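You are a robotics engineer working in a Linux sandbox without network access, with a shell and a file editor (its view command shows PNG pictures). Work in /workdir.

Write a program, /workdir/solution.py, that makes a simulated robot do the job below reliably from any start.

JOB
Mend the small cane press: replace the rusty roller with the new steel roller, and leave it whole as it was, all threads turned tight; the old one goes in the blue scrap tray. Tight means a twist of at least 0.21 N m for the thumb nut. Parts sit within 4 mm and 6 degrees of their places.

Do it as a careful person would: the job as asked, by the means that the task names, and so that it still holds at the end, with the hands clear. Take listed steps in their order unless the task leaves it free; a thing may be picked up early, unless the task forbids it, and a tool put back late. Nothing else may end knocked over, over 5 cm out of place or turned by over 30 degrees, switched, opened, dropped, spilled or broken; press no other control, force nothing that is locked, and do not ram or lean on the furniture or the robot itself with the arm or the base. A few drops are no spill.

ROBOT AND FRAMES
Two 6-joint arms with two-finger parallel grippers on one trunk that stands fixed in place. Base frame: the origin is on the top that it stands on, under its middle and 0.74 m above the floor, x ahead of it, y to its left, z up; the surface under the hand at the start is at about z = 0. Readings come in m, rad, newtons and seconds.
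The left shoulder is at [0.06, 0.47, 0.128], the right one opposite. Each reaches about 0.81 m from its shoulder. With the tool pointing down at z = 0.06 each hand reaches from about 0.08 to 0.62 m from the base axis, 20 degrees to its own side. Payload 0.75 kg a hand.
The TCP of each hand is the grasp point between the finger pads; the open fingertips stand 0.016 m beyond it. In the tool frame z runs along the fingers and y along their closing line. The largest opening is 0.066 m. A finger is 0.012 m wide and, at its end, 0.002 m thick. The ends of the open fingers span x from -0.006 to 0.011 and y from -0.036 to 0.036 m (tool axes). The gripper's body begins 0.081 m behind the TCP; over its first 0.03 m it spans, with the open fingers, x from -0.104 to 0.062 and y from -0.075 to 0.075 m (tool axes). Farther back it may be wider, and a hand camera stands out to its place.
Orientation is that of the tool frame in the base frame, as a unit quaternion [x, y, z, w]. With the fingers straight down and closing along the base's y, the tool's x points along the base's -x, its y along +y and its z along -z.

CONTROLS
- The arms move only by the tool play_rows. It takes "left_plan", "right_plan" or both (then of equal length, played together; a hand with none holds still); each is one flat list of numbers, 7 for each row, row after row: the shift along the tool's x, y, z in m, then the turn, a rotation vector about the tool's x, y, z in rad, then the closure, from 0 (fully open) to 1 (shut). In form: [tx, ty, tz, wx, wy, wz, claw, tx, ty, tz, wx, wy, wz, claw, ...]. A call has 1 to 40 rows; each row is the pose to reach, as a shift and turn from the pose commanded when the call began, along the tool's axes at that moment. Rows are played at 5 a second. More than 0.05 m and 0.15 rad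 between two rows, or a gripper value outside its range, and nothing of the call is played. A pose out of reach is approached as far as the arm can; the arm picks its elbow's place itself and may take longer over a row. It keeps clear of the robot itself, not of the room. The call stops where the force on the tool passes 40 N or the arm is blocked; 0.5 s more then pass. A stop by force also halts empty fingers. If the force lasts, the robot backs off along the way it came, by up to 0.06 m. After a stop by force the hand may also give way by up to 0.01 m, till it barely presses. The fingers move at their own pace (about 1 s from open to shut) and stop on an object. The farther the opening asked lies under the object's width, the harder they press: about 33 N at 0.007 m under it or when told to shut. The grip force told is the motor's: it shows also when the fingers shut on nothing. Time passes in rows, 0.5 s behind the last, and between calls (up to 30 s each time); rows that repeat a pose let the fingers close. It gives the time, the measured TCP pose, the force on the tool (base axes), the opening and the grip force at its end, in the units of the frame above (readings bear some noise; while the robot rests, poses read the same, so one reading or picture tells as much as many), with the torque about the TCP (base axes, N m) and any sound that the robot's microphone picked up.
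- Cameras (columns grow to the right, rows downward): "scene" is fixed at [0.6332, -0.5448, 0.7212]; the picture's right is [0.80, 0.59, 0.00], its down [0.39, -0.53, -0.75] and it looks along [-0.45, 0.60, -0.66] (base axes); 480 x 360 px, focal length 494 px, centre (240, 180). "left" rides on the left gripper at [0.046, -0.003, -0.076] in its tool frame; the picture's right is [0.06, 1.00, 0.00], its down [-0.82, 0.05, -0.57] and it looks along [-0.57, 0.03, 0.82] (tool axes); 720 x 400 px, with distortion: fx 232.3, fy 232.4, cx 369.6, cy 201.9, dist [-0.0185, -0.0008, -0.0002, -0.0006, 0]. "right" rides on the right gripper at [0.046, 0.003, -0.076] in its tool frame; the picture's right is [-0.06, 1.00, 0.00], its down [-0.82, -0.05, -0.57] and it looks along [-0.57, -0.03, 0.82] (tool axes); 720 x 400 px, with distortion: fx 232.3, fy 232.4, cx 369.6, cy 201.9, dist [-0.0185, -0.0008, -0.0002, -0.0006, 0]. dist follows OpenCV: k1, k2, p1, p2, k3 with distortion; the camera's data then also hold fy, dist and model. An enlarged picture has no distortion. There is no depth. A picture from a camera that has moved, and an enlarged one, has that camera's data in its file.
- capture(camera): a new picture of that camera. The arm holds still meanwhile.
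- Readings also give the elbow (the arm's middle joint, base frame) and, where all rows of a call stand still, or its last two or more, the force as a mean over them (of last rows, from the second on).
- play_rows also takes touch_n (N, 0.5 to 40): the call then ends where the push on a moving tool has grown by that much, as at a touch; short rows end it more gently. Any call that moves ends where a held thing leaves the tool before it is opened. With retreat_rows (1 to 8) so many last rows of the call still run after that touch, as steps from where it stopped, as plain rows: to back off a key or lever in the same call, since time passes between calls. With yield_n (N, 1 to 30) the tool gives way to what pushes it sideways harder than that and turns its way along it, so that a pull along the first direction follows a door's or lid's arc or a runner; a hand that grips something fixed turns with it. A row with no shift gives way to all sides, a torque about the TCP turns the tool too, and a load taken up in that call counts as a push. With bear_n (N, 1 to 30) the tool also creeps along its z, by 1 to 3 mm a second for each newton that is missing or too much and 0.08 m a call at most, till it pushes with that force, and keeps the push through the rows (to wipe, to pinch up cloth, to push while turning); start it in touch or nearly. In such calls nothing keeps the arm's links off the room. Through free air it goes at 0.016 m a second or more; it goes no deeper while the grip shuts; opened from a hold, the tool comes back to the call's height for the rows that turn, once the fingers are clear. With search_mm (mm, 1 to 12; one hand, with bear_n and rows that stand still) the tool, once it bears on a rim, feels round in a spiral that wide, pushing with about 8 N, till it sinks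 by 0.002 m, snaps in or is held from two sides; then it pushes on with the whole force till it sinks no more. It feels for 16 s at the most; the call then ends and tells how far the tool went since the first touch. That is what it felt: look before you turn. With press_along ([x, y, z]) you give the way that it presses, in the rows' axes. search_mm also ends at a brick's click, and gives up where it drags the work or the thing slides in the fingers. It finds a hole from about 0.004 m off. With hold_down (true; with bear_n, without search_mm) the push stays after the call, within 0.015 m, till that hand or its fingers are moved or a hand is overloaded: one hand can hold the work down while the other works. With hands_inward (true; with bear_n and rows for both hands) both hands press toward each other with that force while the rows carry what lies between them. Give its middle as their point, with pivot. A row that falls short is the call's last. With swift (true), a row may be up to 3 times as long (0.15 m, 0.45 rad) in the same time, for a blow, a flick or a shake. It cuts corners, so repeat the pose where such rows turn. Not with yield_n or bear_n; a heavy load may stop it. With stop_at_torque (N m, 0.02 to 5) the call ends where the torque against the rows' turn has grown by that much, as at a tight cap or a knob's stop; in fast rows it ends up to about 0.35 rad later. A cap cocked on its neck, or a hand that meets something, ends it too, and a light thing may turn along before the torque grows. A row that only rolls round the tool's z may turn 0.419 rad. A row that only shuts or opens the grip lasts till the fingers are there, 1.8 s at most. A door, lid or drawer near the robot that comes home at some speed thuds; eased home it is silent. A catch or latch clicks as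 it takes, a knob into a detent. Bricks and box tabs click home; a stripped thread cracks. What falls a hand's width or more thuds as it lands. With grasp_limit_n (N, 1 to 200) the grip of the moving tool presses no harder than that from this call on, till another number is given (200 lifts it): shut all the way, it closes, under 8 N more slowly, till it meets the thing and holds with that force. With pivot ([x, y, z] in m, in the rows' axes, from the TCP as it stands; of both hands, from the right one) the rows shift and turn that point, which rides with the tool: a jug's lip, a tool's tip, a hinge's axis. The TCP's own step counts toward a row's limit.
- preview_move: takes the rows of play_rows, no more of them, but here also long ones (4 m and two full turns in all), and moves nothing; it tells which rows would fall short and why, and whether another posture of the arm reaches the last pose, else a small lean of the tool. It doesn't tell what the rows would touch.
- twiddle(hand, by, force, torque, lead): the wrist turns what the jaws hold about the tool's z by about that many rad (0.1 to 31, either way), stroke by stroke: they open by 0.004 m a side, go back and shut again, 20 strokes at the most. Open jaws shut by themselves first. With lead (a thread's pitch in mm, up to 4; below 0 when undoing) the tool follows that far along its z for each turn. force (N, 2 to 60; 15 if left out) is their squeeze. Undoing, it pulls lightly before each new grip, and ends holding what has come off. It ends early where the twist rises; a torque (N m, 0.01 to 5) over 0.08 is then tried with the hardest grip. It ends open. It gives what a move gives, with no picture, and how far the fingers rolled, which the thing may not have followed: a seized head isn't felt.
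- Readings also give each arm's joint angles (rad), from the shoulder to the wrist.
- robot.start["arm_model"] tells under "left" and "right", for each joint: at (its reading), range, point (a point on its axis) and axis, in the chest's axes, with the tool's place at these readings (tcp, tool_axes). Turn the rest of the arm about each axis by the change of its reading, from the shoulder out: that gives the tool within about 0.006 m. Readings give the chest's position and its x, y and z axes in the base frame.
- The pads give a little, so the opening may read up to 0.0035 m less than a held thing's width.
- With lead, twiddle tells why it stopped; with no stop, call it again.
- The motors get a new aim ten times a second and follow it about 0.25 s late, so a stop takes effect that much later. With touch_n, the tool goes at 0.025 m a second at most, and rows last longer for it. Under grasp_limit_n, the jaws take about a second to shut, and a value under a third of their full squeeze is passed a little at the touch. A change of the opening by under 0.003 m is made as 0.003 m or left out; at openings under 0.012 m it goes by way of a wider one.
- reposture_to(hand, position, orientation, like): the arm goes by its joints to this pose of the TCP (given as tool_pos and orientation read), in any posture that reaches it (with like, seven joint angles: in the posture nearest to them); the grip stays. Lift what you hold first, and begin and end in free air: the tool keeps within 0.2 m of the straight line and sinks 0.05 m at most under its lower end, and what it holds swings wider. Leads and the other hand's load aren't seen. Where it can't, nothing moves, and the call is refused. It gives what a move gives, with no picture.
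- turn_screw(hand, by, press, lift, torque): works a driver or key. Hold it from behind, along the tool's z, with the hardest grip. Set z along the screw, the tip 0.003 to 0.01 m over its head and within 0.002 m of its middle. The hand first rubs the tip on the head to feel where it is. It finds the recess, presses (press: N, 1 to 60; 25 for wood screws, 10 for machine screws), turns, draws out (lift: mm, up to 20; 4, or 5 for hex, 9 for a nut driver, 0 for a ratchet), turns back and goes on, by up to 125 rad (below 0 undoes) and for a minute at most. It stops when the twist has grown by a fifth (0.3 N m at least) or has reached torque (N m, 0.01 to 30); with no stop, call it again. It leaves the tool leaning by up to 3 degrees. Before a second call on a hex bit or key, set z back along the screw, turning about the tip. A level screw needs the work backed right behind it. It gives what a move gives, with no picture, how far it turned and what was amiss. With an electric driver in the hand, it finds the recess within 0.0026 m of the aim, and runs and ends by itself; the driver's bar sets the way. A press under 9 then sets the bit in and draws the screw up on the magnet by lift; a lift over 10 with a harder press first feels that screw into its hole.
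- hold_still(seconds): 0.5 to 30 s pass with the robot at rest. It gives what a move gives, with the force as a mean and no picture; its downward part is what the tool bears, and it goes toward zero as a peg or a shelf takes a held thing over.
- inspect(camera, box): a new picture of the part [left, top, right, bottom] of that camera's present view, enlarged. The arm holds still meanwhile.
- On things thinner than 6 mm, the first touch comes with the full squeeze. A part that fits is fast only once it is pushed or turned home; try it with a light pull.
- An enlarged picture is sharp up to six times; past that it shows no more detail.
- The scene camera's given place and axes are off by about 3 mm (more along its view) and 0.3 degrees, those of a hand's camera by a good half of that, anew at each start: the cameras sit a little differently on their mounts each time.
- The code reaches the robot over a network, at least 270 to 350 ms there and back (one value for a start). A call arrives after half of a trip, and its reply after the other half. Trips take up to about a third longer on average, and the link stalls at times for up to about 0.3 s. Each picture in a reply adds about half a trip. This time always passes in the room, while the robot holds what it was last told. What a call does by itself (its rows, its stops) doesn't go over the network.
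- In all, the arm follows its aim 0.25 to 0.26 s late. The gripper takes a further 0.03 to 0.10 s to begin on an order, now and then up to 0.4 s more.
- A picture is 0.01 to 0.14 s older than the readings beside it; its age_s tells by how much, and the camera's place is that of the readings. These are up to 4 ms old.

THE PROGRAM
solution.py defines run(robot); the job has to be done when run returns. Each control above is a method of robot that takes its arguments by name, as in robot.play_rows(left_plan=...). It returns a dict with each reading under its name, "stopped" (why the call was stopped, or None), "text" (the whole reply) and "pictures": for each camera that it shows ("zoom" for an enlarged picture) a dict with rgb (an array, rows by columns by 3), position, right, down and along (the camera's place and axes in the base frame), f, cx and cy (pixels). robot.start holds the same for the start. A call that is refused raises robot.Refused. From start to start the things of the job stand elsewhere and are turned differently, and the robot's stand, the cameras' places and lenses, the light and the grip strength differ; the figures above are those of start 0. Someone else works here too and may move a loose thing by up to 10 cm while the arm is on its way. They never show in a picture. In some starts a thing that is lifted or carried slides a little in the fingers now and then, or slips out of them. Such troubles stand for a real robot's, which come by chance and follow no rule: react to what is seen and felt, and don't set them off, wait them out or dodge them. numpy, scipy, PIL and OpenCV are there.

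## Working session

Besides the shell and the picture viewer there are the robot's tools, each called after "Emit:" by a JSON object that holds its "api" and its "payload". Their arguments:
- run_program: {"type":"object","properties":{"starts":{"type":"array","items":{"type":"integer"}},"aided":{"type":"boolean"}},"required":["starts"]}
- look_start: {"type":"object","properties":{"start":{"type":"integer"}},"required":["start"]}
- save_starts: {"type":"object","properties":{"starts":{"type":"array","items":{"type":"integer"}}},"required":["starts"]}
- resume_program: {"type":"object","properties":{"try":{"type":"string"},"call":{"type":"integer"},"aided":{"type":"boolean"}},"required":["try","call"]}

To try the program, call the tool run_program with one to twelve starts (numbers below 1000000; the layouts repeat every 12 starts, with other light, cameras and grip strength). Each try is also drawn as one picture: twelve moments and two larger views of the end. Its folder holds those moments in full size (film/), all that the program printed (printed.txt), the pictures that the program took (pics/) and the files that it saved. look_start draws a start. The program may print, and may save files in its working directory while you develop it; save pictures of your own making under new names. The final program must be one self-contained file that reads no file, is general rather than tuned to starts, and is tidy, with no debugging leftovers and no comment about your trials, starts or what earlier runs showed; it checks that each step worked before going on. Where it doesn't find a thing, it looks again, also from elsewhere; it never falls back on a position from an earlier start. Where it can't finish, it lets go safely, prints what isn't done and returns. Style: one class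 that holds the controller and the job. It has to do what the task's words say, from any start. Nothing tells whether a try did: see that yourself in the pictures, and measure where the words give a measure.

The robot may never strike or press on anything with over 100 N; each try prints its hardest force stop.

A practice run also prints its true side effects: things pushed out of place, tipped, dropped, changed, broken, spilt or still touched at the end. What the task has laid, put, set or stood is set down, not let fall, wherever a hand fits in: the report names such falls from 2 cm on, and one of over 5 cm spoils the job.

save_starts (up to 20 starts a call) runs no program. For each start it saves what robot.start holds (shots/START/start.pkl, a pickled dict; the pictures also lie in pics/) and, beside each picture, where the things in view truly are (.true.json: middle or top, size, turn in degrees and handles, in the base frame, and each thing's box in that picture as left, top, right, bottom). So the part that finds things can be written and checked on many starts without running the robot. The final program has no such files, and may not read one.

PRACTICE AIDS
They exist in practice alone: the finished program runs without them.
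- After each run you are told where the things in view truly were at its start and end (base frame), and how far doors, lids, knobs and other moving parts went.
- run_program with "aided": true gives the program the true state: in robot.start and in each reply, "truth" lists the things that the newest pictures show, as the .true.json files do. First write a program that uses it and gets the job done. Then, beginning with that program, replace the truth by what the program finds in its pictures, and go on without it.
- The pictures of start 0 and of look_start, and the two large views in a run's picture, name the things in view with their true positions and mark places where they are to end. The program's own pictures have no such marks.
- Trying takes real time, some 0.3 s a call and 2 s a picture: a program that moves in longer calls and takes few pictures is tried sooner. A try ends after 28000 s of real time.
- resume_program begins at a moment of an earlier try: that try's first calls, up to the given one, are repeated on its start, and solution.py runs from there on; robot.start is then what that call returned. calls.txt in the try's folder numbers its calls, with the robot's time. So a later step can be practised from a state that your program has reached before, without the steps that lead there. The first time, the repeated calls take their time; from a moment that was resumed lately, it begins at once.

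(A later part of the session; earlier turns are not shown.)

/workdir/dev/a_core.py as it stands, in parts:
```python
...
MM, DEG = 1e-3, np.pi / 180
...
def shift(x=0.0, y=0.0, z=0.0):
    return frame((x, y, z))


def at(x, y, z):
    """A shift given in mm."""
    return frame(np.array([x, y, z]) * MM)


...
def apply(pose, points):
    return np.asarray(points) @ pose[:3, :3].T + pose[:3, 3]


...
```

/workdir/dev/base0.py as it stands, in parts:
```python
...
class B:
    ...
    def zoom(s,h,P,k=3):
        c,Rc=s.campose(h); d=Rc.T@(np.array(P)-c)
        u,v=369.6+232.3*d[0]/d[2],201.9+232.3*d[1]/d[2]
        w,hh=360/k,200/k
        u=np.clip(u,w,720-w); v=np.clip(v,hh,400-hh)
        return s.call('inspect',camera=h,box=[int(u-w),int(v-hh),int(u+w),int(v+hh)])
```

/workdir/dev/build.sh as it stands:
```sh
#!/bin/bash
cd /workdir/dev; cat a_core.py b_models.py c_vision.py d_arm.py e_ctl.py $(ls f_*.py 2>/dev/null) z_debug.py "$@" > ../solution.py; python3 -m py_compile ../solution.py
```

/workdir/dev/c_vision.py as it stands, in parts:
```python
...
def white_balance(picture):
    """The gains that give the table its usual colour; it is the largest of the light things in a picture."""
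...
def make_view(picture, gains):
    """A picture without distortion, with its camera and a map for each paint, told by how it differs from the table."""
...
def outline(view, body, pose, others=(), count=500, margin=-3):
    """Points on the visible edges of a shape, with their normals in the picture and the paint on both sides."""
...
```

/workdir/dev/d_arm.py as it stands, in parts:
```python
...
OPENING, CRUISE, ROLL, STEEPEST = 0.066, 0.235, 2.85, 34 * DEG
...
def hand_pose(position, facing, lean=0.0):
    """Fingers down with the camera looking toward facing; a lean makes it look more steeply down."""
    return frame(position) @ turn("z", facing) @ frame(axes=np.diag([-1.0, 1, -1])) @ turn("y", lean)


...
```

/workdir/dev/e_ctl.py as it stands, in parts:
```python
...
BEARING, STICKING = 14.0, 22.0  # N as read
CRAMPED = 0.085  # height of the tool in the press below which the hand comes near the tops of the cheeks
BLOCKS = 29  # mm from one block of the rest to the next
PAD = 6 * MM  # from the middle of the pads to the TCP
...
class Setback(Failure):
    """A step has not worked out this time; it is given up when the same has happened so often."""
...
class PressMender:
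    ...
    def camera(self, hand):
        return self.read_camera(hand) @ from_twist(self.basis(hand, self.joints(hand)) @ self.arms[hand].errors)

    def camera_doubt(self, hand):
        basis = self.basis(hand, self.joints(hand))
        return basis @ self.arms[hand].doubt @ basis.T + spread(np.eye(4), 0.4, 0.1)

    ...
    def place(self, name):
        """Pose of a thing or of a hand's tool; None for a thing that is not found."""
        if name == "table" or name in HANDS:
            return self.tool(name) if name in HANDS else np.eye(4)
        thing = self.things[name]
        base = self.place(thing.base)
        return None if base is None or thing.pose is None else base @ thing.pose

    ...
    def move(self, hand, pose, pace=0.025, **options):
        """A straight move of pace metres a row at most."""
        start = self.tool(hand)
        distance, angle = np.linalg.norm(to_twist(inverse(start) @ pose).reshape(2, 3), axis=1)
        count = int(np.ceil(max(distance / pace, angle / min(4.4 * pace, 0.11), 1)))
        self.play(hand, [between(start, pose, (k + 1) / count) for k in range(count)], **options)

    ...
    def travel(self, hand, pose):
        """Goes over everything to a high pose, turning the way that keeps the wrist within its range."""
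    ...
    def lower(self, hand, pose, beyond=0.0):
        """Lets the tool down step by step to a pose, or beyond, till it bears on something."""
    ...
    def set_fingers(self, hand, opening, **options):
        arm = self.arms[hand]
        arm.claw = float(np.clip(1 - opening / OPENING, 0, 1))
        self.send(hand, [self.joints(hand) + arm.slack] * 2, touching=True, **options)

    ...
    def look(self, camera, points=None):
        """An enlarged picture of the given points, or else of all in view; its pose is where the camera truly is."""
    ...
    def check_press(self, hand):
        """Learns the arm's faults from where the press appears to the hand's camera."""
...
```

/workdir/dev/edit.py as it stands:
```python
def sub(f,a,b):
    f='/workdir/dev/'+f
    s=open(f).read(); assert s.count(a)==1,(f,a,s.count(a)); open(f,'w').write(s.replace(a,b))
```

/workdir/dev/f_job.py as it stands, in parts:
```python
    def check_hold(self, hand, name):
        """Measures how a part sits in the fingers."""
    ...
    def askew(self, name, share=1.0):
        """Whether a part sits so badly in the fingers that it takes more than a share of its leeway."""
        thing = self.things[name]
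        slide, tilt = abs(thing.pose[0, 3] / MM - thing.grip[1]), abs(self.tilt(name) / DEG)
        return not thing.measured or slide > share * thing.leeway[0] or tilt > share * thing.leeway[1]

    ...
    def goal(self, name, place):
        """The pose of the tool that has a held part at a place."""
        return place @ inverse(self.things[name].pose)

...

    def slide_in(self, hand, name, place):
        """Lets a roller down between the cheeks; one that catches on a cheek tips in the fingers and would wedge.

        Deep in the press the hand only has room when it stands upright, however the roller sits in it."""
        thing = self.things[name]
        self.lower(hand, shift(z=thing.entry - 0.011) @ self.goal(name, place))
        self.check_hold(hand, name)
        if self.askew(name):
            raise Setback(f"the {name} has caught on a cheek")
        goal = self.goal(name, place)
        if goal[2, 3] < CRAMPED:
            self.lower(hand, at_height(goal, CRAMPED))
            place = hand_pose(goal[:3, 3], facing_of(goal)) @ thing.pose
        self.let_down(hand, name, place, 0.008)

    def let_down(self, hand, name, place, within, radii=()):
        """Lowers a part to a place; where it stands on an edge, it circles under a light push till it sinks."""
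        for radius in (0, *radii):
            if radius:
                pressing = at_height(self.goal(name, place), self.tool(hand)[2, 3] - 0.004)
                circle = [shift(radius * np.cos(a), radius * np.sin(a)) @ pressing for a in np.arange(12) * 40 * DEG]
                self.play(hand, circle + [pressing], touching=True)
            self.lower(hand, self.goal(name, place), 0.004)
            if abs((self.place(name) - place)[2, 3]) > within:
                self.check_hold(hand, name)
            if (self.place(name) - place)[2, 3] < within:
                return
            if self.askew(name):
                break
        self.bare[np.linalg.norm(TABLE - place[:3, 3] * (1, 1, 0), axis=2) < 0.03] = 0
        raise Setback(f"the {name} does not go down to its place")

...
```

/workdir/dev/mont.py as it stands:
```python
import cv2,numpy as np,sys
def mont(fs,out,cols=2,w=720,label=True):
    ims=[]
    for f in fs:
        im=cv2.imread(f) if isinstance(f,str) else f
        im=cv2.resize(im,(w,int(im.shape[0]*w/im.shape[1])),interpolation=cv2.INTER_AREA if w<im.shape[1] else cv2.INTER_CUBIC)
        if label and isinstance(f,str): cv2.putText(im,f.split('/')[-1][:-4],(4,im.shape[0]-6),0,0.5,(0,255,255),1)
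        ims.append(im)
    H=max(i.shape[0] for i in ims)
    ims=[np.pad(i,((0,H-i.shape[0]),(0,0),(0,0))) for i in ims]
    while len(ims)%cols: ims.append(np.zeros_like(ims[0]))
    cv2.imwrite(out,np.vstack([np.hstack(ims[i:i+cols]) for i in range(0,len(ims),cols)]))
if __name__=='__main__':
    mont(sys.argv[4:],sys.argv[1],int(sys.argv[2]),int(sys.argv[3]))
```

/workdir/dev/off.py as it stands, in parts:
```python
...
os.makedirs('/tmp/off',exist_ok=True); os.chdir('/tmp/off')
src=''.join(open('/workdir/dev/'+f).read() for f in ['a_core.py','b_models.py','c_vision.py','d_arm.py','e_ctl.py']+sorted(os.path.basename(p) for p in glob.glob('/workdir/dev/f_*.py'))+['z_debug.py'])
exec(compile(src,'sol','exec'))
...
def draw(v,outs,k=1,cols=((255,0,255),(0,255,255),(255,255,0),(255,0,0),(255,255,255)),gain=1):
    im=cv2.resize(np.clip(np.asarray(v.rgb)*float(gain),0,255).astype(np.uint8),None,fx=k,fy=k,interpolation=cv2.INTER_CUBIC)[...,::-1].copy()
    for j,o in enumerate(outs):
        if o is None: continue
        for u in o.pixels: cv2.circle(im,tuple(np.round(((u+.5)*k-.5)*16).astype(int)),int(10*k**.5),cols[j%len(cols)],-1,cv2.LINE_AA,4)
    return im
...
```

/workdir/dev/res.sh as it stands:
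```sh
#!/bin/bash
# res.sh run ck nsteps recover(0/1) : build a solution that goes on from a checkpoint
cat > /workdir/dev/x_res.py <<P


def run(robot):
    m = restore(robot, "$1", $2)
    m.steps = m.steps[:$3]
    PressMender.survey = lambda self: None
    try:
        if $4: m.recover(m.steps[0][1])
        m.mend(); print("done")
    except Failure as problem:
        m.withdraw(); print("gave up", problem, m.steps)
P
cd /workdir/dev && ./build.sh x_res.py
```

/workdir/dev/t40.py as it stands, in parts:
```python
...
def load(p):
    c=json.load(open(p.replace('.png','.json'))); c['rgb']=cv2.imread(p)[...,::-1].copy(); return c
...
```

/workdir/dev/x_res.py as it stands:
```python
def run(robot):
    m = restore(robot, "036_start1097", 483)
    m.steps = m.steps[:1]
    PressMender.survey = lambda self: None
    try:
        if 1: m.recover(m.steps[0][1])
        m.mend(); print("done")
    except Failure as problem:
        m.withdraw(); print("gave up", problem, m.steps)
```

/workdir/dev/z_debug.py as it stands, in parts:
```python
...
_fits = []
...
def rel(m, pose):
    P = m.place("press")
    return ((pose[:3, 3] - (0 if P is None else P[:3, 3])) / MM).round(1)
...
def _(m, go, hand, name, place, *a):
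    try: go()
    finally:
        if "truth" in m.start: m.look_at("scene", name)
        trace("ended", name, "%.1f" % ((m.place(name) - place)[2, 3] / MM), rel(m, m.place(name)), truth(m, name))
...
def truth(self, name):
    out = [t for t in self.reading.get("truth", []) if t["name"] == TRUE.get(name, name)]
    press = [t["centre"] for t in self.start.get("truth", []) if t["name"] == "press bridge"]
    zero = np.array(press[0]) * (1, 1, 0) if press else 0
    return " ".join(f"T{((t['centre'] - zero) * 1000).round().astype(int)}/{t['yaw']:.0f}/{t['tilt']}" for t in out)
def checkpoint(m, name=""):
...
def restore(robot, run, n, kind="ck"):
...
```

```bash
cd /workdir/runs && grep -E "SETBACK|ended|held|sight right new" 037_start1097/trace.txt | sed 's/  */ /g; s/\[ /[/g; s/ change \[[^n]*now/ now/' | cut -c1-130; grep -B9 "ended new" 037_start1097/trace.txt | sed 's/  */ /g; s/\[ /[/g' | cut -c1-150 | head -44
```

```text
[486] held new roller fit 0.84 least 0.83 n 5 now [-2. -0. -5.1] tilt -2.5 at [0.8 -0.2 211.7] 
[492] held new roller fit 0.85 least 0.84 n 5 now [-2. 0. -5.1] tilt -2.5 at [3.8 -0.1 183.8] 
[499] held new roller fit 0.88 least 0.88 n 5 now [-2. 0. -5.2] tilt -2.5 at [-0.1 -0.8 151.4] 
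[521] held new roller fit 0.86 least 0.86 n 5 now [-2.6 0.1 -5.3] tilt -7.0 at [0.1 1.2 75.3] 
[521] ended new roller 9.2 [0.1 1.2 75.3] 
[521] SETBACK the new roller does not go down to its place 
[524] held new roller fit 0.88 least 0.84 n 5 now [-2.2 -0. -5.2] tilt -3.2 at [-0.9 -1.3 209.6] 
[530] held new roller fit 0.85 least 0.80 n 5 now [-2.3 0. -5.2] tilt -3.1 at [4.4 3.1 183.8] 
[537] held new roller fit 0.88 least 0.87 n 5 now [-2.3 0. -5.3] tilt -3.1 at [-0.9 -1. 151.9] 
[558] held new roller fit 0.88 least 0.88 n 5 now [-2.7 0. -5.3] tilt -6.6 at [0.3 1.1 75.5] 
[558] ended new roller 9.2 [0.3 1.1 75.5] 
[558] SETBACK the new roller does not go down to its place 
[561] held new roller fit 0.84 least 0.65 n 5 now [-2.8 0. -5.4] tilt -4.7 at [-1.5 0.8 211.8] 
[567] held new roller fit 0.86 least 0.60 n 5 now [1.9 0. -5.6] tilt -2.5 at [-22.4 -211.1 67.6] 
[573] ended new roller 1.1 [-22.9 -206.1 38.2] 
[578] sight right new roller fit 0.64 least 0.57 paint 0.68 len 767 at [-23.7 -208.6 37.6] yaw 3.0 off [1.6 -3.4 2. ] [0.1 -0. 0.1
[583] sight right new roller fit 0.65 least 0.53 paint 0.65 len 594 at [-23.5 -209. 39.5] yaw 2.9 off [-0.4 0.9 0.3] [-0. 0. -0.1]
[586] sight right new roller fit 0.86 least 0.80 paint 0.58 len 773 at [-23.2 -207.4 38.6] yaw 3.1 off [0.2 -0.1 -0.5] [0. -0. 0.3
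[593] held new roller fit 0.73 least 0.70 n 5 now [-1.1 0. -0.1] tilt -0.0 at [-25.8 -212. 204. ] 
[599] held new roller fit 0.84 least 0.83 n 5 now [-1.1 0.1 -0.1] tilt 0.2 at [3.6 1.8 177. ] 
[604] held new roller fit 0.84 least 0.82 n 5 now [-1.1 0. -0.3] tilt -0.0 at [0.3 -1. 149.8] 
[621] held new roller fit 0.79 least 0.76 n 5 now [-1.6 0. -0.2] tilt -5.8 at [0.5 1.3 75.6] 
[621] ended new roller 9.6 [0.5 1.3 75.6] 
[621] SETBACK the new roller does not go down to its place 
[624] held new roller fit 0.86 least 0.84 n 5 now [-1.5 -0. -0.3] tilt -4.4 at [-0.7 0.9 203.5] 
[630] held new roller fit 0.79 least 0.77 n 5 now [-1.5 -0. -0.2] tilt -4.3 at [-21.4 -207.4 65. ] 
[636] ended new roller 0.6 [-22.9 -207.9 37.8] 
[641] sight right new roller fit 0.53 least 0.51 paint 0.68 len 683 at [-24. -209. 36.6] yaw 2.6 off [1.5 -2.1 0.7] [-0. -0. 0.1] 
[646] sight right new roller fit 0.57 least 0.54 paint 0.67 len 606 at [-23.6 -210.8 38.2] yaw 2.5 off [-0.6 -0.2 0.5] [0. 0. -0.1
[649] sight right new roller fit 0.89 least 0.82 paint 0.62 len 771 at [-23.4 -209.5 38.7] yaw 2.5 off [0.1 -0.6 -0.1] [0. -0. 0.]
[656] held new roller fit 0.79 least 0.77 n 5 now [-0.9 -0. -0.4] tilt 0.2 at [-26.2 -212.8 202.6] 
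[662] held new roller fit 0.87 least 0.85 n 5 now [-2.1 0. -5.4] tilt -2.0 at [-0.7 2. 183.2] 
[669] held new roller fit 0.88 least 0.88 n 5 now [-2.1 0. -5.5] tilt -2.0 at [-0. -0.9 153.3] 
[692] ended new roller 6.3 [0.2 1.3 72.5] 
[697] sight right new roller fit 0.87 least 0.76 paint 0.65 len 442 at [0. -0.5 67.3] yaw 0.3 off [0. 0.2 1.3] [0.4 -0. 0. ] 
[513] play right 2 to [-0.1 3.4 81.3] miss [-0.5 0. -4.5] [0.3 -0.4 0. ] F [0.0, 4.9, 0.1] gap 40.4 at [-0.1 3.7 85.8]
[514] play right 3 to [0. 3.5 80.8] miss [-0.6 0.4 -1.9] [0.1 -0.6 -0.2] F [-1.8, -8.5, -8.3] gap 40.4 at [-0.4 4.1 82.7]
[515] play right 2 to [0.2 3.2 76.8] miss [-1. 0.3 -3.2] [0.2 -0.8 -0.1] F [1.7, 7.2, 0.1] gap 40.4 at [-0.1 4.2 80. ]
[516] play right 2 to [0.3 2.9 72.9] miss [-1.4 0.4 -5. ] [0.2 -1. -0.1] F [-0.3, 6.3, 1.0] gap 40.4 at [-0.1 4.3 77.9]
[517] play right 2 to [0.3 2.5 69.4] miss [-1.8 -0.1 -4.9] [0.4 -1. 0. ] F [-1.6, 3.0, -0.2] gap 40.4 at [0.4 4.3 74.3]
[518] play right 2 to [0.2 2.1 65.1] miss [-2.6 -0.2 -6.6] [0.3 -1.1 -0. ] F [-1.3, 2.6, -0.1] gap 40.4 at [0.3 4.7 71.7]
[519] play right 3 to [0. 1.5 61.3] miss [-3.2 -0.4 -9.2] [0.4 -1.2 -0. ] F [-0.5, 6.1, 9.7] gap 40.4 at [0.4 4.7 70.5]
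[520] play right 3 to [-0.2 1. 58.2] miss [-3.6 -0.7 -12.3] [0.4 -1.4 -0. ] F [1.1, 8.5, 15.8] gap 40.4 at [0.4 4.6 70.5]
[521] held new roller fit 0.86 least 0.86 n 5 change [-0.2 0. -0.2] [0. 4.5 0. ] now [-2.6 0.1 -5.3] tilt -7.0 at [0.1 1.2 75.3] 
[521] ended new roller 9.2 [0.1 1.2 75.3] 
--
[550] play right 2 to [-0.1 2.8 85.5] miss [-1. -0.6 -3.7] [0.4 -0.3 0. ] F [0.8, 4.6, -0.7] gap 40.4 at [0.5 3.6 89.3]
[551] play right 2 to [-0.4 2.7 80.9] miss [-1.2 -0.9 -5.1] [0.4 -0.5 -0.1] F [0.0, 4.9, 0.1] gap 40.4 at [0.5 3.6 86. ]
[552] play right 3 to [0. 3.3 81. ] miss [-0.9 -0.3 -1.7] [0.5 -0.6 -0.1] F [-1.1, -8.3, -7.3] gap 40.4 at [0.3 4.2 82.8]
[553] play right 2 to [-0.1 2.9 76.9] miss [-1.2 -0.6 -5. ] [0.5 -0.6 -0.1] F [0.5, 5.3, 0.7] gap 40.4 at [0.4 4.1 81.9]
[554] play right 2 to [-0.4 2.5 73.9] miss [-1.7 -0.6 -4.8] [0.5 -0.6 -0.1] F [1.0, 5.7, -0.2] gap 40.4 at [0.3 4.2 78.8]
[555] play right 2 to [-0.5 2.1 69.9] miss [-2. -1. -4.6] [0.5 -0.6 -0.1] F [0.0, 6.5, -0.4] gap 40.4 at [0.5 4.1 74.5]
[556] play right 2 to [-0.7 1.7 65.3] miss [-2.7 -0.8 -6.2] [0.5 -0.8 -0. ] F [1.4, 8.3, 3.8] gap 40.4 at [0.1 4.4 71.4]
[557] play right 3 to [-0.8 1.1 61.2] miss [-3.4 -0.9 -9.4] [0.5 -1.1 -0. ] F [1.8, 8.6, 14.2] gap 40.4 at [0.1 4.5 70.7]
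[558] held new roller fit 0.88 least 0.88 n 5 change [-0.1 -0. -0.2] [0. 3.5 -0. ] now [-2.7 0. -5.3] tilt -6.6 at [0.3 1.1 75.5] 
[558] ended new roller 9.2 [0.3 1.1 75.5] 
--
[565] play right 4 to [-24.1 -202.7 235. ] miss [-0.8 0.4 -0.4] [0.3 0. -0.1] F [4.7, 9.2, 0.7] gap 40.4 at [-24.5 -202. 235.4]
[566] play right 12 to [-24.1 -202.7 62.6] miss [-0.4 -1.2 -0.9] [0.3 0.2 0.5] F [1.4, 0.8, 0.5] gap 40.4 at [-22.9 -202.4 63.5]
[567] held new roller fit 0.86 least 0.60 n 5 change [4.5 0. -0.1] [0. -2.2 0. ] now [1.9 0. -5.6] tilt -2.5 at [-22.4 -211.1 67.6] 
[568] play right 2 to [-24.3 -198.3 51.6] miss [-0.1 0.7 1. ] [0. -0.1 -0.5] F [-1.4, -6.5, -1.1] gap 40.2 at [-25. -198.2 50.6]
[569] play right 2 to [-24.3 -198.3 45.6] miss [-1.9 -0. -0.8] [0.1 -0.2 0. ] F [-1.1, 2.8, 1.1] gap 40.2 at [-24.4 -196.5 46.5]
[570] play right 2 to [-24.3 -199.2 41. ] miss [-2.9 -0.7 -1.5] [0.1 -0.4 0.1] F [-0.8, 5.1, 1.0] gap 40.2 at [-23.8 -196.3 42.7]
[571] play right 2 to [-24.6 -200.2 36.7] miss [-3.7 -1.3 -2.2] [0.3 -0.8 -0.1] F [-1.9, 4.4, 3.5] gap 40.2 at [-23.4 -196.5 39. ]
[572] play right 2 to [-25. -200.8 32.3] miss [-2.9 -1.8 -1.8] [0.2 -0.5 -0. ] F [-0.7, 2.3, 2.9] gap 40.4 at [-23.3 -197.9 34.3]
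[573] play right 2 to [-25.5 -200.8 27.4] miss [-3. -2.3 -6.2] [0.3 -0.6 -0. ] F [1.3, -2.8, 30.9] gap 40.4 at [-23.3 -198. 33.8]
[573] ended new roller 1.1 [-22.9 -206.1 38.2] 
--
[613] play right 2 to [0.7 3.9 104.5] miss [-0.5 0.9 -0.3] [-0. 0.1 -0. ] F [-0.1, 2.9, 0.2] gap 42.1 at [-0.2 4.4 104.7]
[614] play right 2 to [0.8 3.8 99.5] miss [-0.6 0.9 -1.1] [0.1 0. 0. ] F [0.3, 3.8, 0.1] gap 42.1 at [-0.1 4.4 100.6]
[615] play right 2 to [0.9 3.7 94.9] miss [-0.7 0.8 -0.9] [0.1 0. 0. ] F [-0.6, 4.3, -0.2] gap 42.1 at [0. 4.4 95.8]
[616] play right 2 to [0.9 3.6 90. ] miss [-0.8 0.3 -0.6] [0.1 0. 0.1] F [0.2, 3.9, -0.5] gap 42.1 at [0.6 4.4 90.7]
[617] play right 2 to [0.6 3.5 85. ] miss [-1.1 0. -0.1] [0.1 0. 0. ] F [-0.1, 4.2, 0.5] gap 42.1 at [0.6 4.5 85.1]
[618] play right 2 to [0. 4.2 80.1] miss [-0.3 -0.5 -0.8] [0. 0.1 0. ] F [0.8, 5.1, 2.1] gap 42.1 at [0.5 4.5 80.8]
[619] play right 2 to [-0.2 4. 75.4] miss [-1.3 -0.7 -1.8] [0.1 -0.2 -0.1] F [1.2, 6.2, 2.5] gap 42.1 at [0.4 5.4 77.2]
[620] play right 2 to [-0.4 3.4 71.1] miss [-2.1 -0.9 -4.7] [0.2 -0.6 0. ] F [1.0, 9.1, 14.6] gap 42.0 at [0.5 5.5 75.9]
[621] held new roller fit 0.79 least 0.76 n 5 change [-0.5 -0. -0.1] [0. 5.8 0.1] now [-1.6 0. -0.2] tilt -5.8 at [0.5 1.3 75.6] 
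[621] ended new roller 9.6 [0.5 1.3 75.6] 
--
```

```bash
cd /workdir/runs && head -2 037_start1097/calls.txt; tail -2 037_start1097/calls.txt; sed -n '619,622p' 037_start1097/calls.txt; cat > /workdir/dev/x_look.py <<'E'


def run(robot):
    m = restore(robot, "037_start1097", 621)
    m.start["pictures"] = {c: {**p, "rgb": p["rgb"]} for c, p in m.start["pictures"].items()}
    def shot(name, cam, pts):
        v = m.look(cam, pts); cv2.imwrite(f"v_{name}.png", np.asarray(v.rgb)[..., ::-1])
        print(name, [(t["name"], np.round(t["centre"], 4).tolist(), t["yaw"], t["tilt"]) for t in m.reading.get("truth", []) if "new" in t["name"]])
    P = m.place("press")
    gear = apply(P, np.array([(x, 73, z) for x in (-50, 30) for z in (35, 105)]) * MM)
    shot("scene", "scene", gear)
    shot("right", "right", None)
    m.set_fingers("left", OPENING)
    m.travel("left", hand_pose((P @ at(0, 260, 235))[:3, 3], -np.pi / 2))
    m.move("left", hand_pose((P @ at(20, 260, 120))[:3, 3], -np.pi / 2, -30 * DEG))
    shot("left", "left", gear)
    shot("left2", "left", None)
E
cd /workdir/dev && ./build.sh x_look.py && echo built; python3 mont.py /tmp/a.png 2 760 ../runs/037_start1097/s521*.jpg ../runs/037_start1097/s621*.jpg ../runs/037_start1097/s697*.jpg ../runs/037_start1097/s696*.jpg
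```

```text
1 4.1 s play_rows
2 11.2 s play_rows
699 1339.3 s play_rows
700 1344.5 s play_rows
619 1189.0 s play_rows
620 1190.4 s play_rows
621 1190.7 s inspect
622 1194.2 s play_rows
built
```

Emit:
{"api": "resume_program", "payload": {"try": "037_start1097", "call": 621, "aided": true}}

```text
start 1097: the program ran to its end; ended at 1206 s after 7 calls; force stops 0; side effects: mill lower is still touched; picture: runs/038_start1097/film.png
truly, at the start (base frame, m): new steel roller middle [0.144, -0.251, 0.036], turned 93.0 degrees; dark top roller middle [0.17, -0.047, 0.116], turned 90.0 degrees; press bridge middle [0.17, -0.05, 0.15], turned 90.0 degrees; thumb nut middle [0.194, -0.108, 0.162], turned 90.0 degrees; thumb nut middle [0.146, 0.008, 0.162], turned 90.0 degrees; rusty roller middle [0.17, -0.047, 0.066], turned 90.0 degrees; blue scrap tray inside top [0.229, 0.263, 0.004], turned 105.0 degrees; blue scrap tray middle [0.229, 0.263, 0.018], turned 105.0 degrees; roller rest middle [0.067, -0.261, 0.021], turned 93.0 degrees
truly, at the end (base frame, m): new steel roller middle [0.17, -0.048, 0.067], turned 90.0 degrees; dark top roller middle [0.066, -0.256, 0.038], turned 93.0 degrees; press bridge middle [0.288, -0.049, 0.026], turned 90.0 degrees; thumb nut middle [0.275, -0.176, 0.012], turned 30.0 degrees; thumb nut middle [0.276, 0.077, 0.012], turned 61.0 degrees; rusty roller middle [0.232, 0.262, 0.027], turned 105.0 degrees; blue scrap tray inside top [0.229, 0.263, 0.004], turned 105.0 degrees; blue scrap tray middle [0.229, 0.263, 0.018], turned 105.0 degrees; roller rest middle [0.067, -0.262, 0.021], turned 93.0 degrees; leaflet middle [-0.206, -0.174, 0.133], turned 98.0 degrees
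scene [('new steel roller', [0.17, -0.048, 0.069], 90.0, 0)]
right [('new steel roller', [0.17, -0.048, 0.069], 90.0, 0)]
left [('new steel roller', [0.17, -0.048, 0.067], 90.0, 1)]
left2 [('new steel roller', [0.17, -0.048, 0.067], 90.0, 1)]
```

```bash
cd /workdir/runs/038_start1097 && tail -9 calls.txt; ls; ls pics | tail; python3 - <<'E'
import json,glob
for p in sorted(glob.glob('pics/*zoom.json'))[-4:]:
    c=json.load(open(p)); print(p,c['position'],c['along'])
p=sorted(glob.glob('../037_start1097/pics/*zoom.json'),key=lambda s:int(s.split('/')[-1].split('_')[0]))
for q in p:
    c=json.load(open(q))
    if c['position'][2]<0.17 and abs(c['position'][1]+0.09)<0.03: print(q,c['position'],c['along'])
E
python3 /workdir/dev/mont.py /tmp/b.png 2 760 v_scene.png v_right.png v_left.png v_left2.png
```

```text
620 1190.4 s play_rows
621 1190.7 s inspect
622 1191.4 s inspect
623 1191.9 s inspect
624 1193.6 s play_rows
625 1200.8 s play_rows
626 1204.3 s play_rows
627 1204.7 s inspect
628 1205.2 s inspect
calls.txt
film
film.png
pics
printed.txt
solution.py
trace.txt
v_left.png
v_left2.png
v_right.png
v_scene.png
683_zoom.json
683_zoom.png
684_zoom.json
684_zoom.png
685_zoom.json
685_zoom.png
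689_zoom.json
689_zoom.png
690_zoom.json
690_zoom.png
pics/684_zoom.json [0.5313, 0.6953, 0.8583] [-0.301, -0.6696, -0.679]
pics/685_zoom.json [0.168, -0.0945, 0.1455] [0.0921, 0.5412, -0.8359]
pics/689_zoom.json [0.1833, 0.2848, 0.1635] [0.073, -0.9091, -0.41]
pics/690_zoom.json [0.1833, 0.2849, 0.1634] [0.0731, -0.909, -0.4103]
../037_start1097/pics/539_zoom.json [0.1681, -0.0983, 0.1438] [0.0912, 0.5892, -0.8028]
../037_start1097/pics/578_zoom.json [0.1681, -0.0957, 0.1438] [0.0911, 0.564, -0.8208]
../037_start1097/pics/616_zoom.json [0.168, -0.0954, 0.1442] [0.0938, 0.5585, -0.8242]
../037_start1097/pics/681_zoom.json [0.1685, -0.0934, 0.15] [0.0913, 0.5507, -0.8296]
```

View /tmp/b.png

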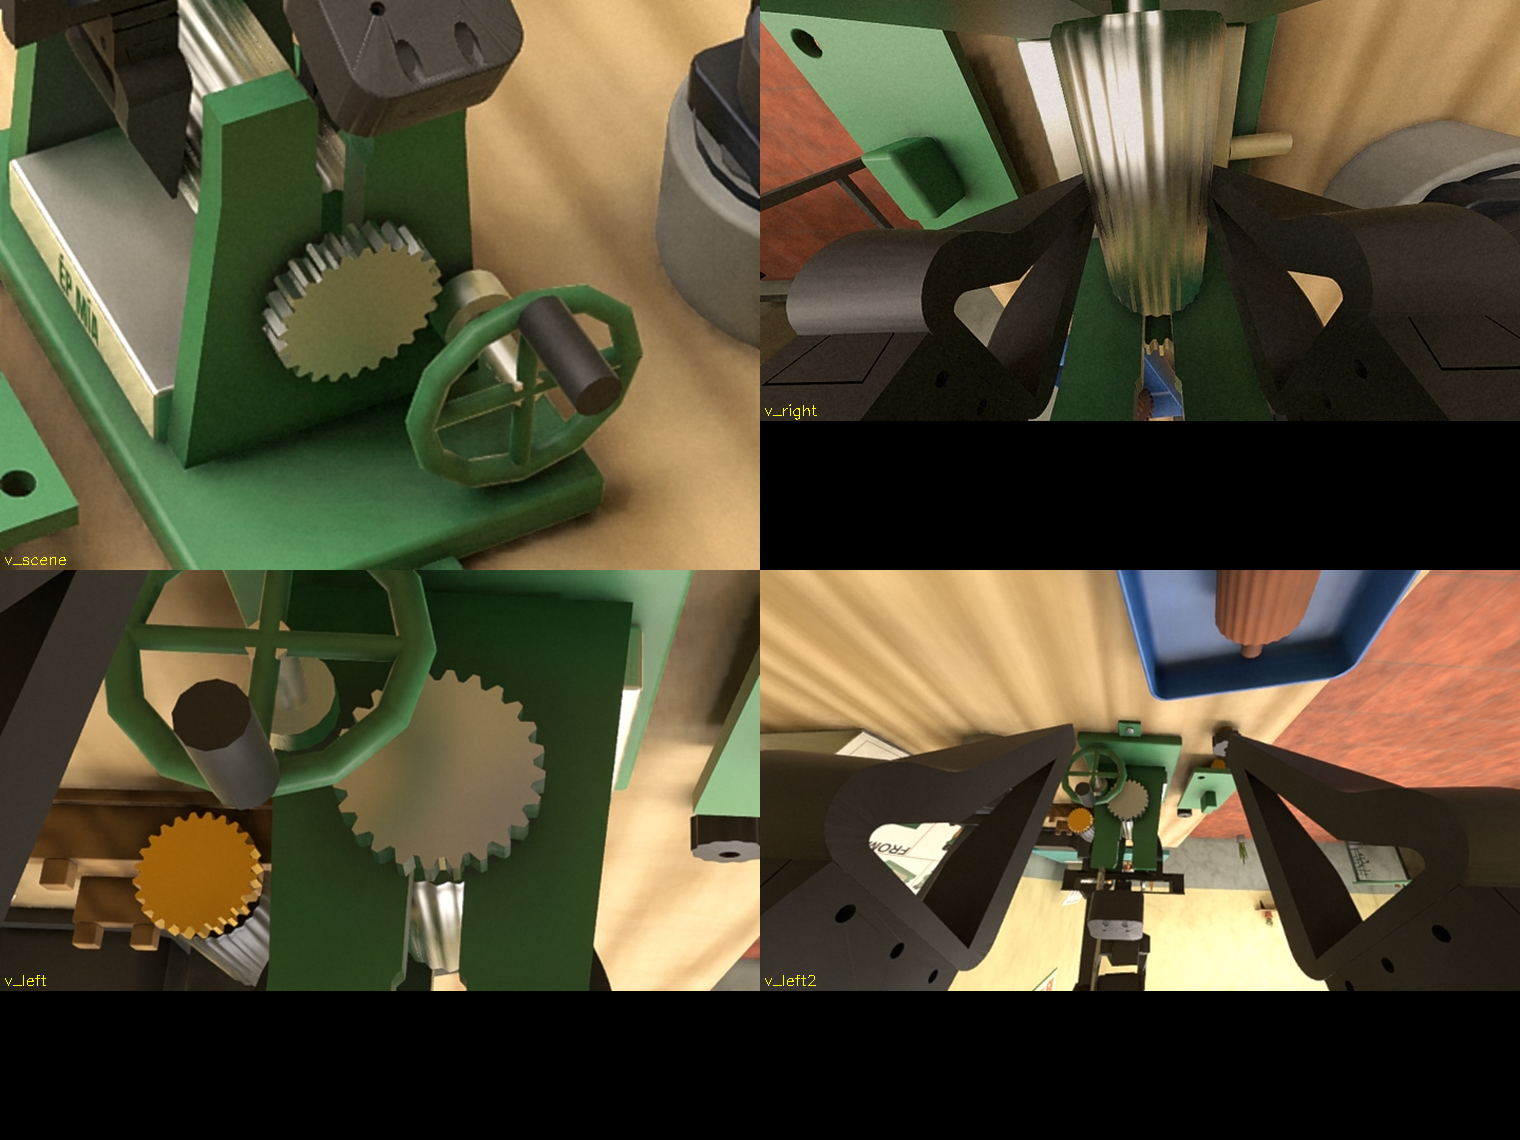

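View /tmp/a.png

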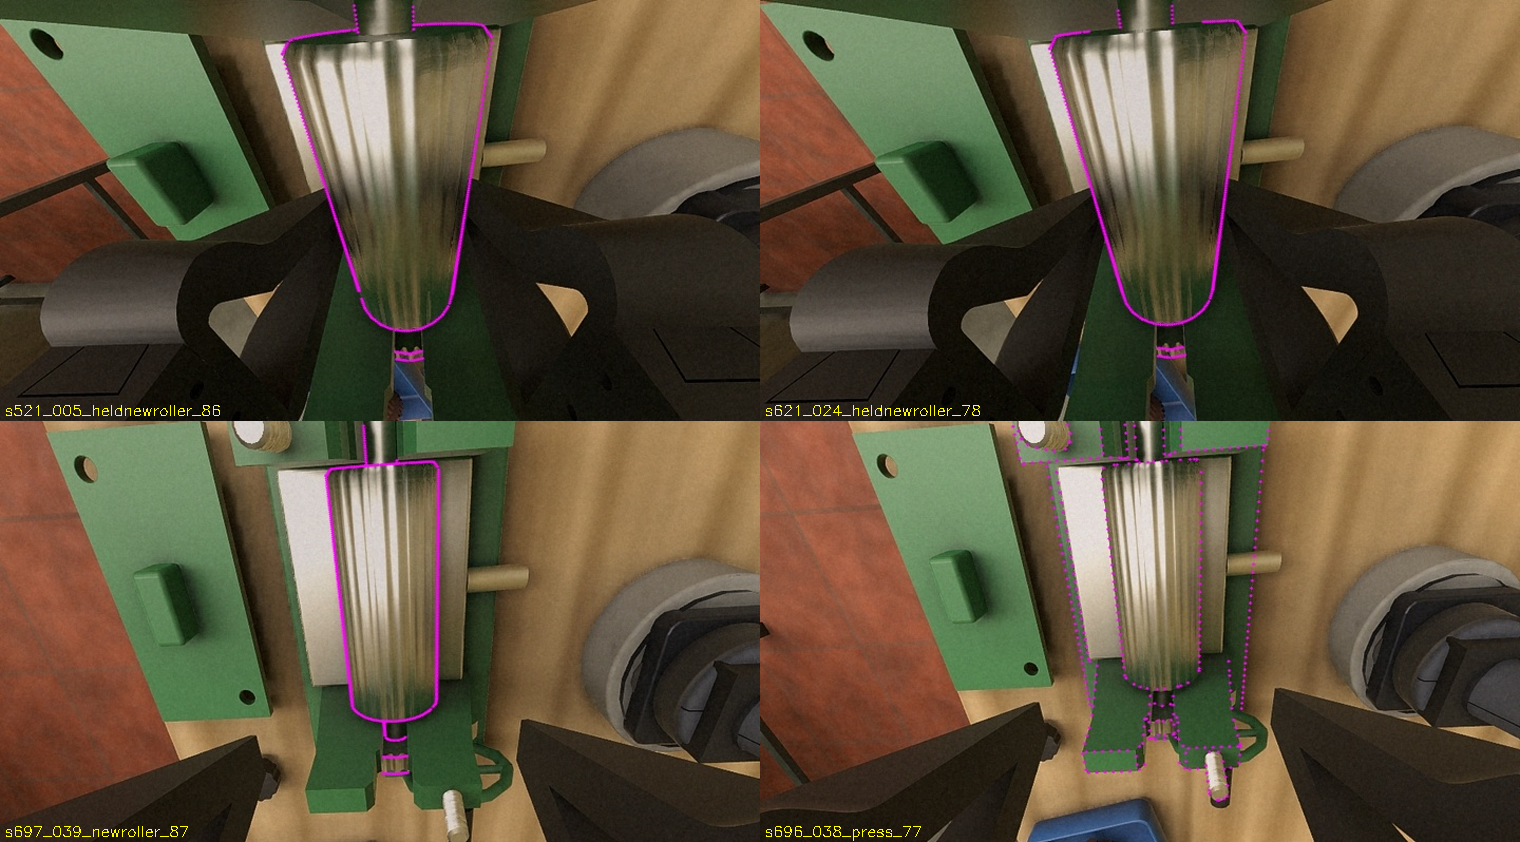

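```bash
cd /workdir/dev && cat > t42.py <<'E'
from off import *
def picture(run,ck,m):
    best=None
    for q in sorted(glob.glob(f'/workdir/runs/{run}/pics/*_zoom.json'),key=lambda s:int(os.path.basename(s).split('_')[0])):
        c=json.load(open(q))
        if np.allclose(c['position'],m.arms['right'].seen[:3,3],atol=1e-6): best=(q,c)
    q,c=best; c['rgb']=cv2.imread(q.replace('.json','.png'))[...,::-1].copy(); return c
ims=[]
for run,ck in (('036_start1097',300),('036_start1097',411),('036_start1097',341),('036_start1097',386),('036_start1097',483),('036_start1097',519),('036_start1097',560),('037_start1097',521),('037_start1097',558),('037_start1097',621),('030_start47',323)):
    m=restore(None,run,ck); c=picture(run,ck,m)
    if not hasattr(m,'gains'):
        p=json.load(open(f'/workdir/runs/{run}/pics/000_right.json')); p['rgb']=cv2.imread(f'/workdir/runs/{run}/pics/000_right.png')[...,::-1].copy(); m.gains={'right':white_balance(p)}
    v=make_view(c,m.gains['right']); v.camera='right'; v.pose,v.doubt=m.camera('right'),m.camera_doubt('right')
    m.look_at=lambda *a: v
    before=rel(m,m.place('new roller')); m.check_press('right'); print('    ',run,ck,before,'->',rel(m,m.place('new roller')))
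    f=_fits[-1][1]; ims.append(draw(v,[outline(v,f.body,f.pose,f.others)]))
for k,i in enumerate((0,1,4,9)): cv2.imwrite(f'/tmp/c{k}.png',ims[i])
E
OMP_NUM_THREADS=1 python3 t42.py | sed 's/  */ /g' && python3 mont.py /tmp/a.png 2 760 /tmp/c0.png /tmp/c1.png /tmp/c2.png /tmp/c3.png
```

```text
press right ok fit 0.93 len 380 change [ 0.6 -0. 0.6] [-0. 0.1 0. ]
 036_start1097 300 [ -0.6 1.9 157.1] -> [ -0.5 1.2 156.5]Traceback (most recent call last):
  File "/workdir/dev/t42.py", line 16, in <module>
    f=_fits[-1][1]; ims.append(draw(v,[outline(v,f.body,f.pose,f.others)]))
      ^^^^^
NameError: name '_fits' is not defined
[ WARN:0@0.009] global loadsave.cpp:275 findDecoder imread_('/tmp/c0.png'): can't open/read file: check file path/integrity
Traceback (most recent call last):
  File "/workdir/dev/mont.py", line 14, in <module>
    mont(sys.argv[4:],sys.argv[1],int(sys.argv[2]),int(sys.argv[3]))
    ~~~~^^^^^^^^^^^^^^^^^^^^^^^^^^^^^^^^^^^^^^^^^^^^^^^^^^^^^^^^^^^^
  File "/workdir/dev/mont.py", line 6, in mont
    im=cv2.resize(im,(w,int(im.shape[0]*w/im.shape[1])),interpolation=cv2.INTER_AREA if w<im.shape[1] else cv2.INTER_CUBIC)
                            ^^^^^^^^
AttributeError: 'NoneType' object has no attribute 'shape'
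```

```bash
cd /workdir/dev && sed -i 's/^from off import \*/from off import *\nfrom off import _fits/' t42.py && OMP_NUM_THREADS=1 python3 t42.py | sed 's/  */ /g' && python3 mont.py /tmp/a.png 2 760 /tmp/c0.png /tmp/c1.png /tmp/c2.png /tmp/c3.png && echo ok
```

```text
press right ok fit 0.93 len 380 change [ 0.6 -0. 0.6] [-0. 0.1 0. ]
 036_start1097 300 [ -0.6 1.9 157.1] -> [ -0.5 1.2 156.5]
press right ok fit 0.91 len 393 change [0.9 0.2 0.6] [-0. 0.1 0. ]
 036_start1097 411 [ -0.5 -0.7 152.4] -> [ -0.7 -1.6 151.8]
press right ok fit 0.83 len 345 change [ 1.1 -0.1 -0.9] [0.2 0. 0.1]
 036_start1097 341 [ 0.2 -0.3 74.7] -> [ 0.3 -1.5 75.5]
press right ok fit 0.80 len 384 change [ 1.2 -0. -1.3] [ 0.1 -0. -0. ]
 036_start1097 386 [ 0.4 -0.3 75.1] -> [ 0.5 -1.6 76.4]
press right ok fit 0.77 len 323 change [ 1.4 -0.1 -0.7] [ 0.1 0. -0.1]
 036_start1097 483 [ 0.2 0.2 76.1] -> [ 0.3 -1.2 76.7]
press right ok fit 0.80 len 332 change [ 1.3 -0.1 -0.9] [ 0.1 0. -0. ]
 036_start1097 519 [-0.4 -0.4 75.6] -> [-0.3 -1.7 76.5]
press right ok fit 0.82 len 312 change [-0.4 -0.2 -0.5] [ 0.1 -0. -0.1]
 036_start1097 560 [-0.3 -0.2 77.1] -> [-0.1 0.2 77.7]
press right ok fit 0.79 len 350 change [ 1.5 0.1 -1. ] [ 0.1 0. -0. ]
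 037_start1097 521 [ 0.1 1.2 75.3] -> [ 0.1 -0.4 76.3]
press right ok fit 0.79 len 323 change [ 1.4 0.1 -0.8] [ 0.1 0. -0. ]
 037_start1097 558 [ 0.3 1.1 75.5] -> [ 0.2 -0.4 76.2]
press right ok fit 0.83 len 360 change [ 1.6 0.1 -0.7] [ 0.1 0. -0. ]
 037_start1097 621 [ 0.5 1.3 75.6] -> [ 0.4 -0.3 76.3]
press right ok fit 0.80 len 342 change [ 0.2 0. -0.7] [ 0.1 -0. -0.1]
 030_start47 323 [-0. 0. 73.2] -> [-0. -0.2 73.9]
ok
```

View /tmp/a.png

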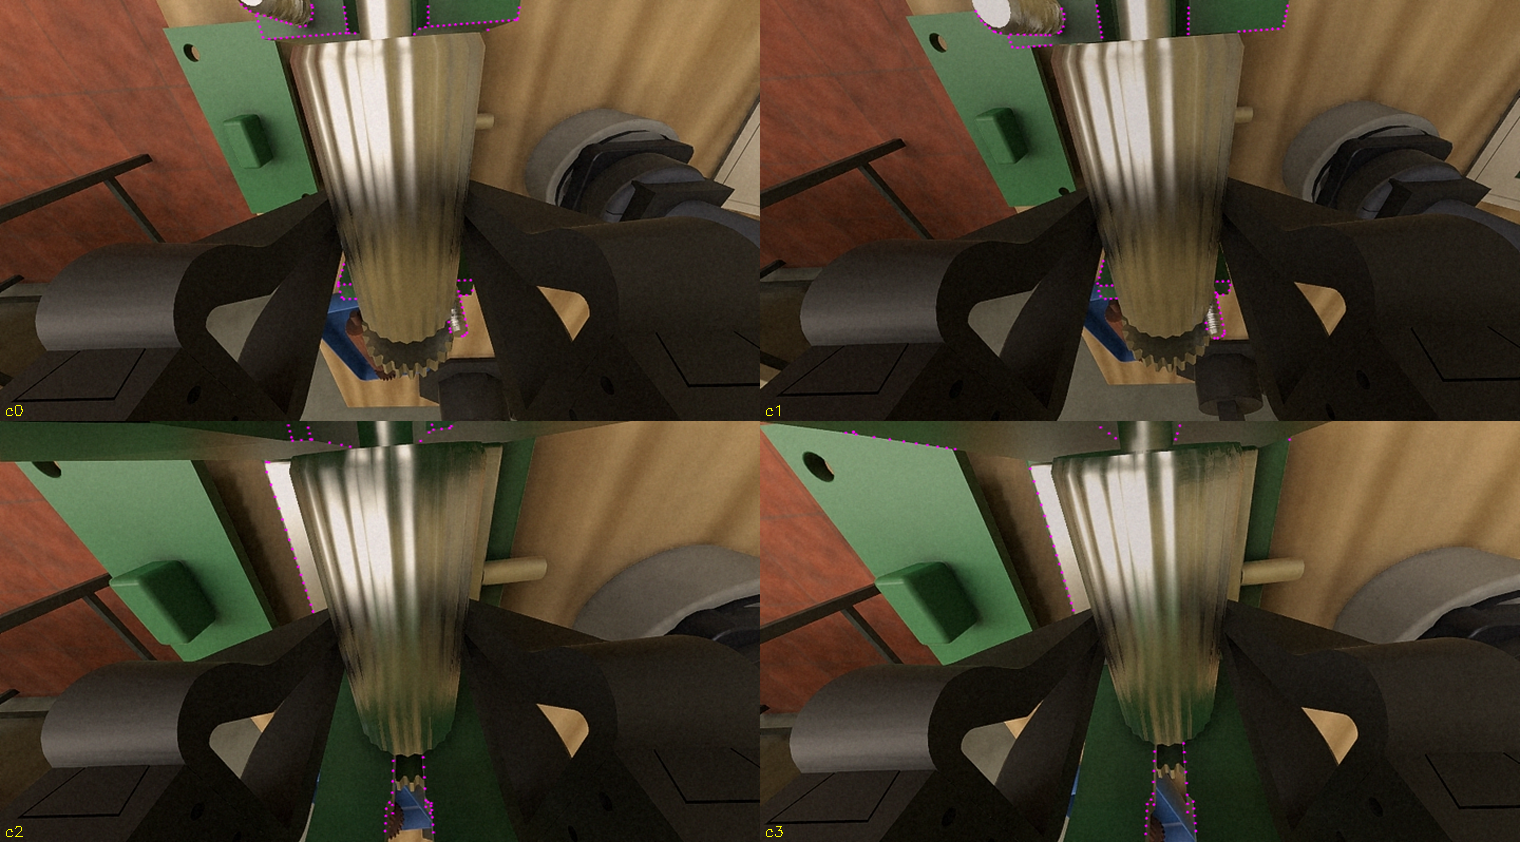

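```bash
cd /workdir/dev && cat > _e.py <<'E'
from edit import sub
F='f_job.py'
s=open(F).read()
a,b=s.index('    def slide_in('),s.index('    def let_down(')
s=s[:a]+'''    def slide_in(self, hand, name, place):
        """Lets a roller down between the cheeks, looking on the way that it keeps level and midway between them.

        One that catches on a cheek tips in the fingers and would wedge."""
        for height in np.arange(self.things[name].entry - 0.011, 0.02, -0.03):
            self.lower(hand, shift(z=height) @ self.goal(name, place))
            self.check_hold(hand, name)
            self.check_press(hand)
            if self.askew(name):
                raise Setback(f"the {name} has caught on a cheek")
        self.let_down(hand, name, place, 0.008)

'''+s[b:]
open(F,'w').write(s)
sub('e_ctl.py','''CRAMPED = 0.085  # height of the tool in the press below which the hand comes near the tops of the cheeks
''','')
E
python3 _e.py && ./res.sh 036_start1097 483 1 1 && echo built
```

```text
built
```

Emit:
{"api": "resume_program", "payload": {"try": "036_start1097", "call": 483, "aided": true}}

```text
start 1097: the program crashed; ended at 958 s after 3 calls; force stops 0; side effects: mill lower is still touched; picture: runs/039_start1097/film.png
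truly, at the start (base frame, m): new steel roller middle [0.144, -0.251, 0.036], turned 93.0 degrees; dark top roller middle [0.17, -0.047, 0.116], turned 90.0 degrees; press bridge middle [0.17, -0.05, 0.15], turned 90.0 degrees; thumb nut middle [0.194, -0.108, 0.162], turned 90.0 degrees; thumb nut middle [0.146, 0.008, 0.162], turned 90.0 degrees; rusty roller middle [0.17, -0.047, 0.066], turned 90.0 degrees; blue scrap tray inside top [0.229, 0.263, 0.004], turned 105.0 degrees; blue scrap tray middle [0.229, 0.263, 0.018], turned 105.0 degrees; roller rest middle [0.067, -0.261, 0.021], turned 93.0 degrees
truly, at the end (base frame, m): new steel roller middle [0.17, -0.047, 0.211], turned 90.0 degrees; dark top roller middle [0.066, -0.255, 0.038], turned 93.0 degrees; press bridge middle [0.288, -0.049, 0.026], turned 90.0 degrees; thumb nut middle [0.275, -0.176, 0.012], turned 30.0 degrees; thumb nut middle [0.276, 0.077, 0.012], turned 61.0 degrees; rusty roller middle [0.232, 0.262, 0.027], turned 105.0 degrees; blue scrap tray inside top [0.229, 0.263, 0.004], turned 105.0 degrees; roller rest middle [0.067, -0.261, 0.021], turned 93.0 degrees; blue scrap tray middle [0.229, 0.263, 0.018], turned 105.0 degrees; leaflet middle [-0.206, -0.174, 0.133], turned 98.0 degrees
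Traceback (most recent call last):
  File "solution.py", line 1678, in run
    if 1: m.recover(m.steps[0][1])
          ~~~~~~~~~^^^^^^^^^^^^^^^
  File "solution.py", line 1572, in <lambda>
    setattr(PressMender, name, lambda self, *a, **k: fn(self, functools.partial(orig, self, *a, **k), *a, **k))
                                                     ~~^^^^^^^^^^^^^^^^^^^^^^^^^^^^^^^^^^^^^^^^^^^^^^^^^^^^^^^
  File "solution.py", line 1639, in _
    try: go()
         ~~^^
  File "solution.py", line 1483, in recover
    self.check_hold(hand, name)
    ~~~~~~~~~~~~~~~^^^^^^^^^^^^
  File "solution.py", line 1572, in <lambda>
    setattr(PressMender, name, lambda self, *a, **k: fn(self, functools.partial(orig, self, *a, **k), *a, **k))
                                                     ~~^^^^^^^^^^^^^^^^^^^^^^^^^^^^^^^^^^^^^^^^^^^^^^^^^^^^^^^
  File "solution.py", line 1619, in _
    "at", rel(m, m.place(name)), truth(m, name))
                                 ~~~~~^^^^^^^^^
  File "solution.py", line 1649, in truth
    return " ".join(f"T{((t['centre'] - zero) * 1000).round().astype(int)}/{t['yaw']:.0f}/{t['tilt']}" for t in out)
           ~~~~~~~~^^^^^^^^^^^^^^^^^^^^^^^^^^^^^^^^^^^^^^^^^^^^^^^^^^^^^^^^^^^^^^^^^^^^^^^^^^^^^^^^^^^^^^^^^^^^^^^^^
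  File "solution.py", line 1649, in <genexpr>
    return " ".join(f"T{((t['centre'] - zero) * 1000).round().astype(int)}/{t['yaw']:.0f}/{t['tilt']}" for t in out)
                          ~~~~~~~~~~~~^~~~~~
TypeError: unsupported operand type(s) for -: 'list' and 'int'
```

```bash
cd /workdir/dev && python3 - <<'E'
from edit import sub
sub('z_debug.py','if press else 0\n','if press else np.round(self.place("press")[:3, 3], 2)\n')
sub('z_debug.py','if "truth" in m.start: m.look_at','if "truth" in m.reading: m.look_at')
E
./res.sh 036_start1097 483 1 1 && echo built
```

```text
built
```

Emit:
{"api": "resume_program", "payload": {"try": "036_start1097", "call": 483, "aided": true}}

```text
start 1097: the program ran to its end; ended at 1123 s after 101 calls; force stops 0; side effects: none; picture: runs/040_start1097/film.png
truly, at the start (base frame, m): new steel roller middle [0.144, -0.251, 0.036], turned 93.0 degrees; dark top roller middle [0.17, -0.047, 0.116], turned 90.0 degrees; press bridge middle [0.17, -0.05, 0.15], turned 90.0 degrees; thumb nut middle [0.194, -0.108, 0.162], turned 90.0 degrees; thumb nut middle [0.146, 0.008, 0.162], turned 90.0 degrees; rusty roller middle [0.17, -0.047, 0.066], turned 90.0 degrees; blue scrap tray inside top [0.229, 0.263, 0.004], turned 105.0 degrees; blue scrap tray middle [0.229, 0.263, 0.018], turned 105.0 degrees; roller rest middle [0.067, -0.261, 0.021], turned 93.0 degrees
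truly, at the end (base frame, m): new steel roller middle [0.17, -0.046, 0.066], turned 90.0 degrees; dark top roller middle [0.066, -0.255, 0.038], turned 93.0 degrees; press bridge middle [0.288, -0.049, 0.026], turned 90.0 degrees; thumb nut middle [0.275, -0.176, 0.012], turned 30.0 degrees; thumb nut middle [0.276, 0.077, 0.012], turned 61.0 degrees; rusty roller middle [0.232, 0.262, 0.027], turned 105.0 degrees; blue scrap tray inside top [0.229, 0.263, 0.004], turned 105.0 degrees; blue scrap tray middle [0.229, 0.263, 0.018], turned 105.0 degrees; roller rest middle [0.067, -0.261, 0.021], turned 93.0 degrees
done
```

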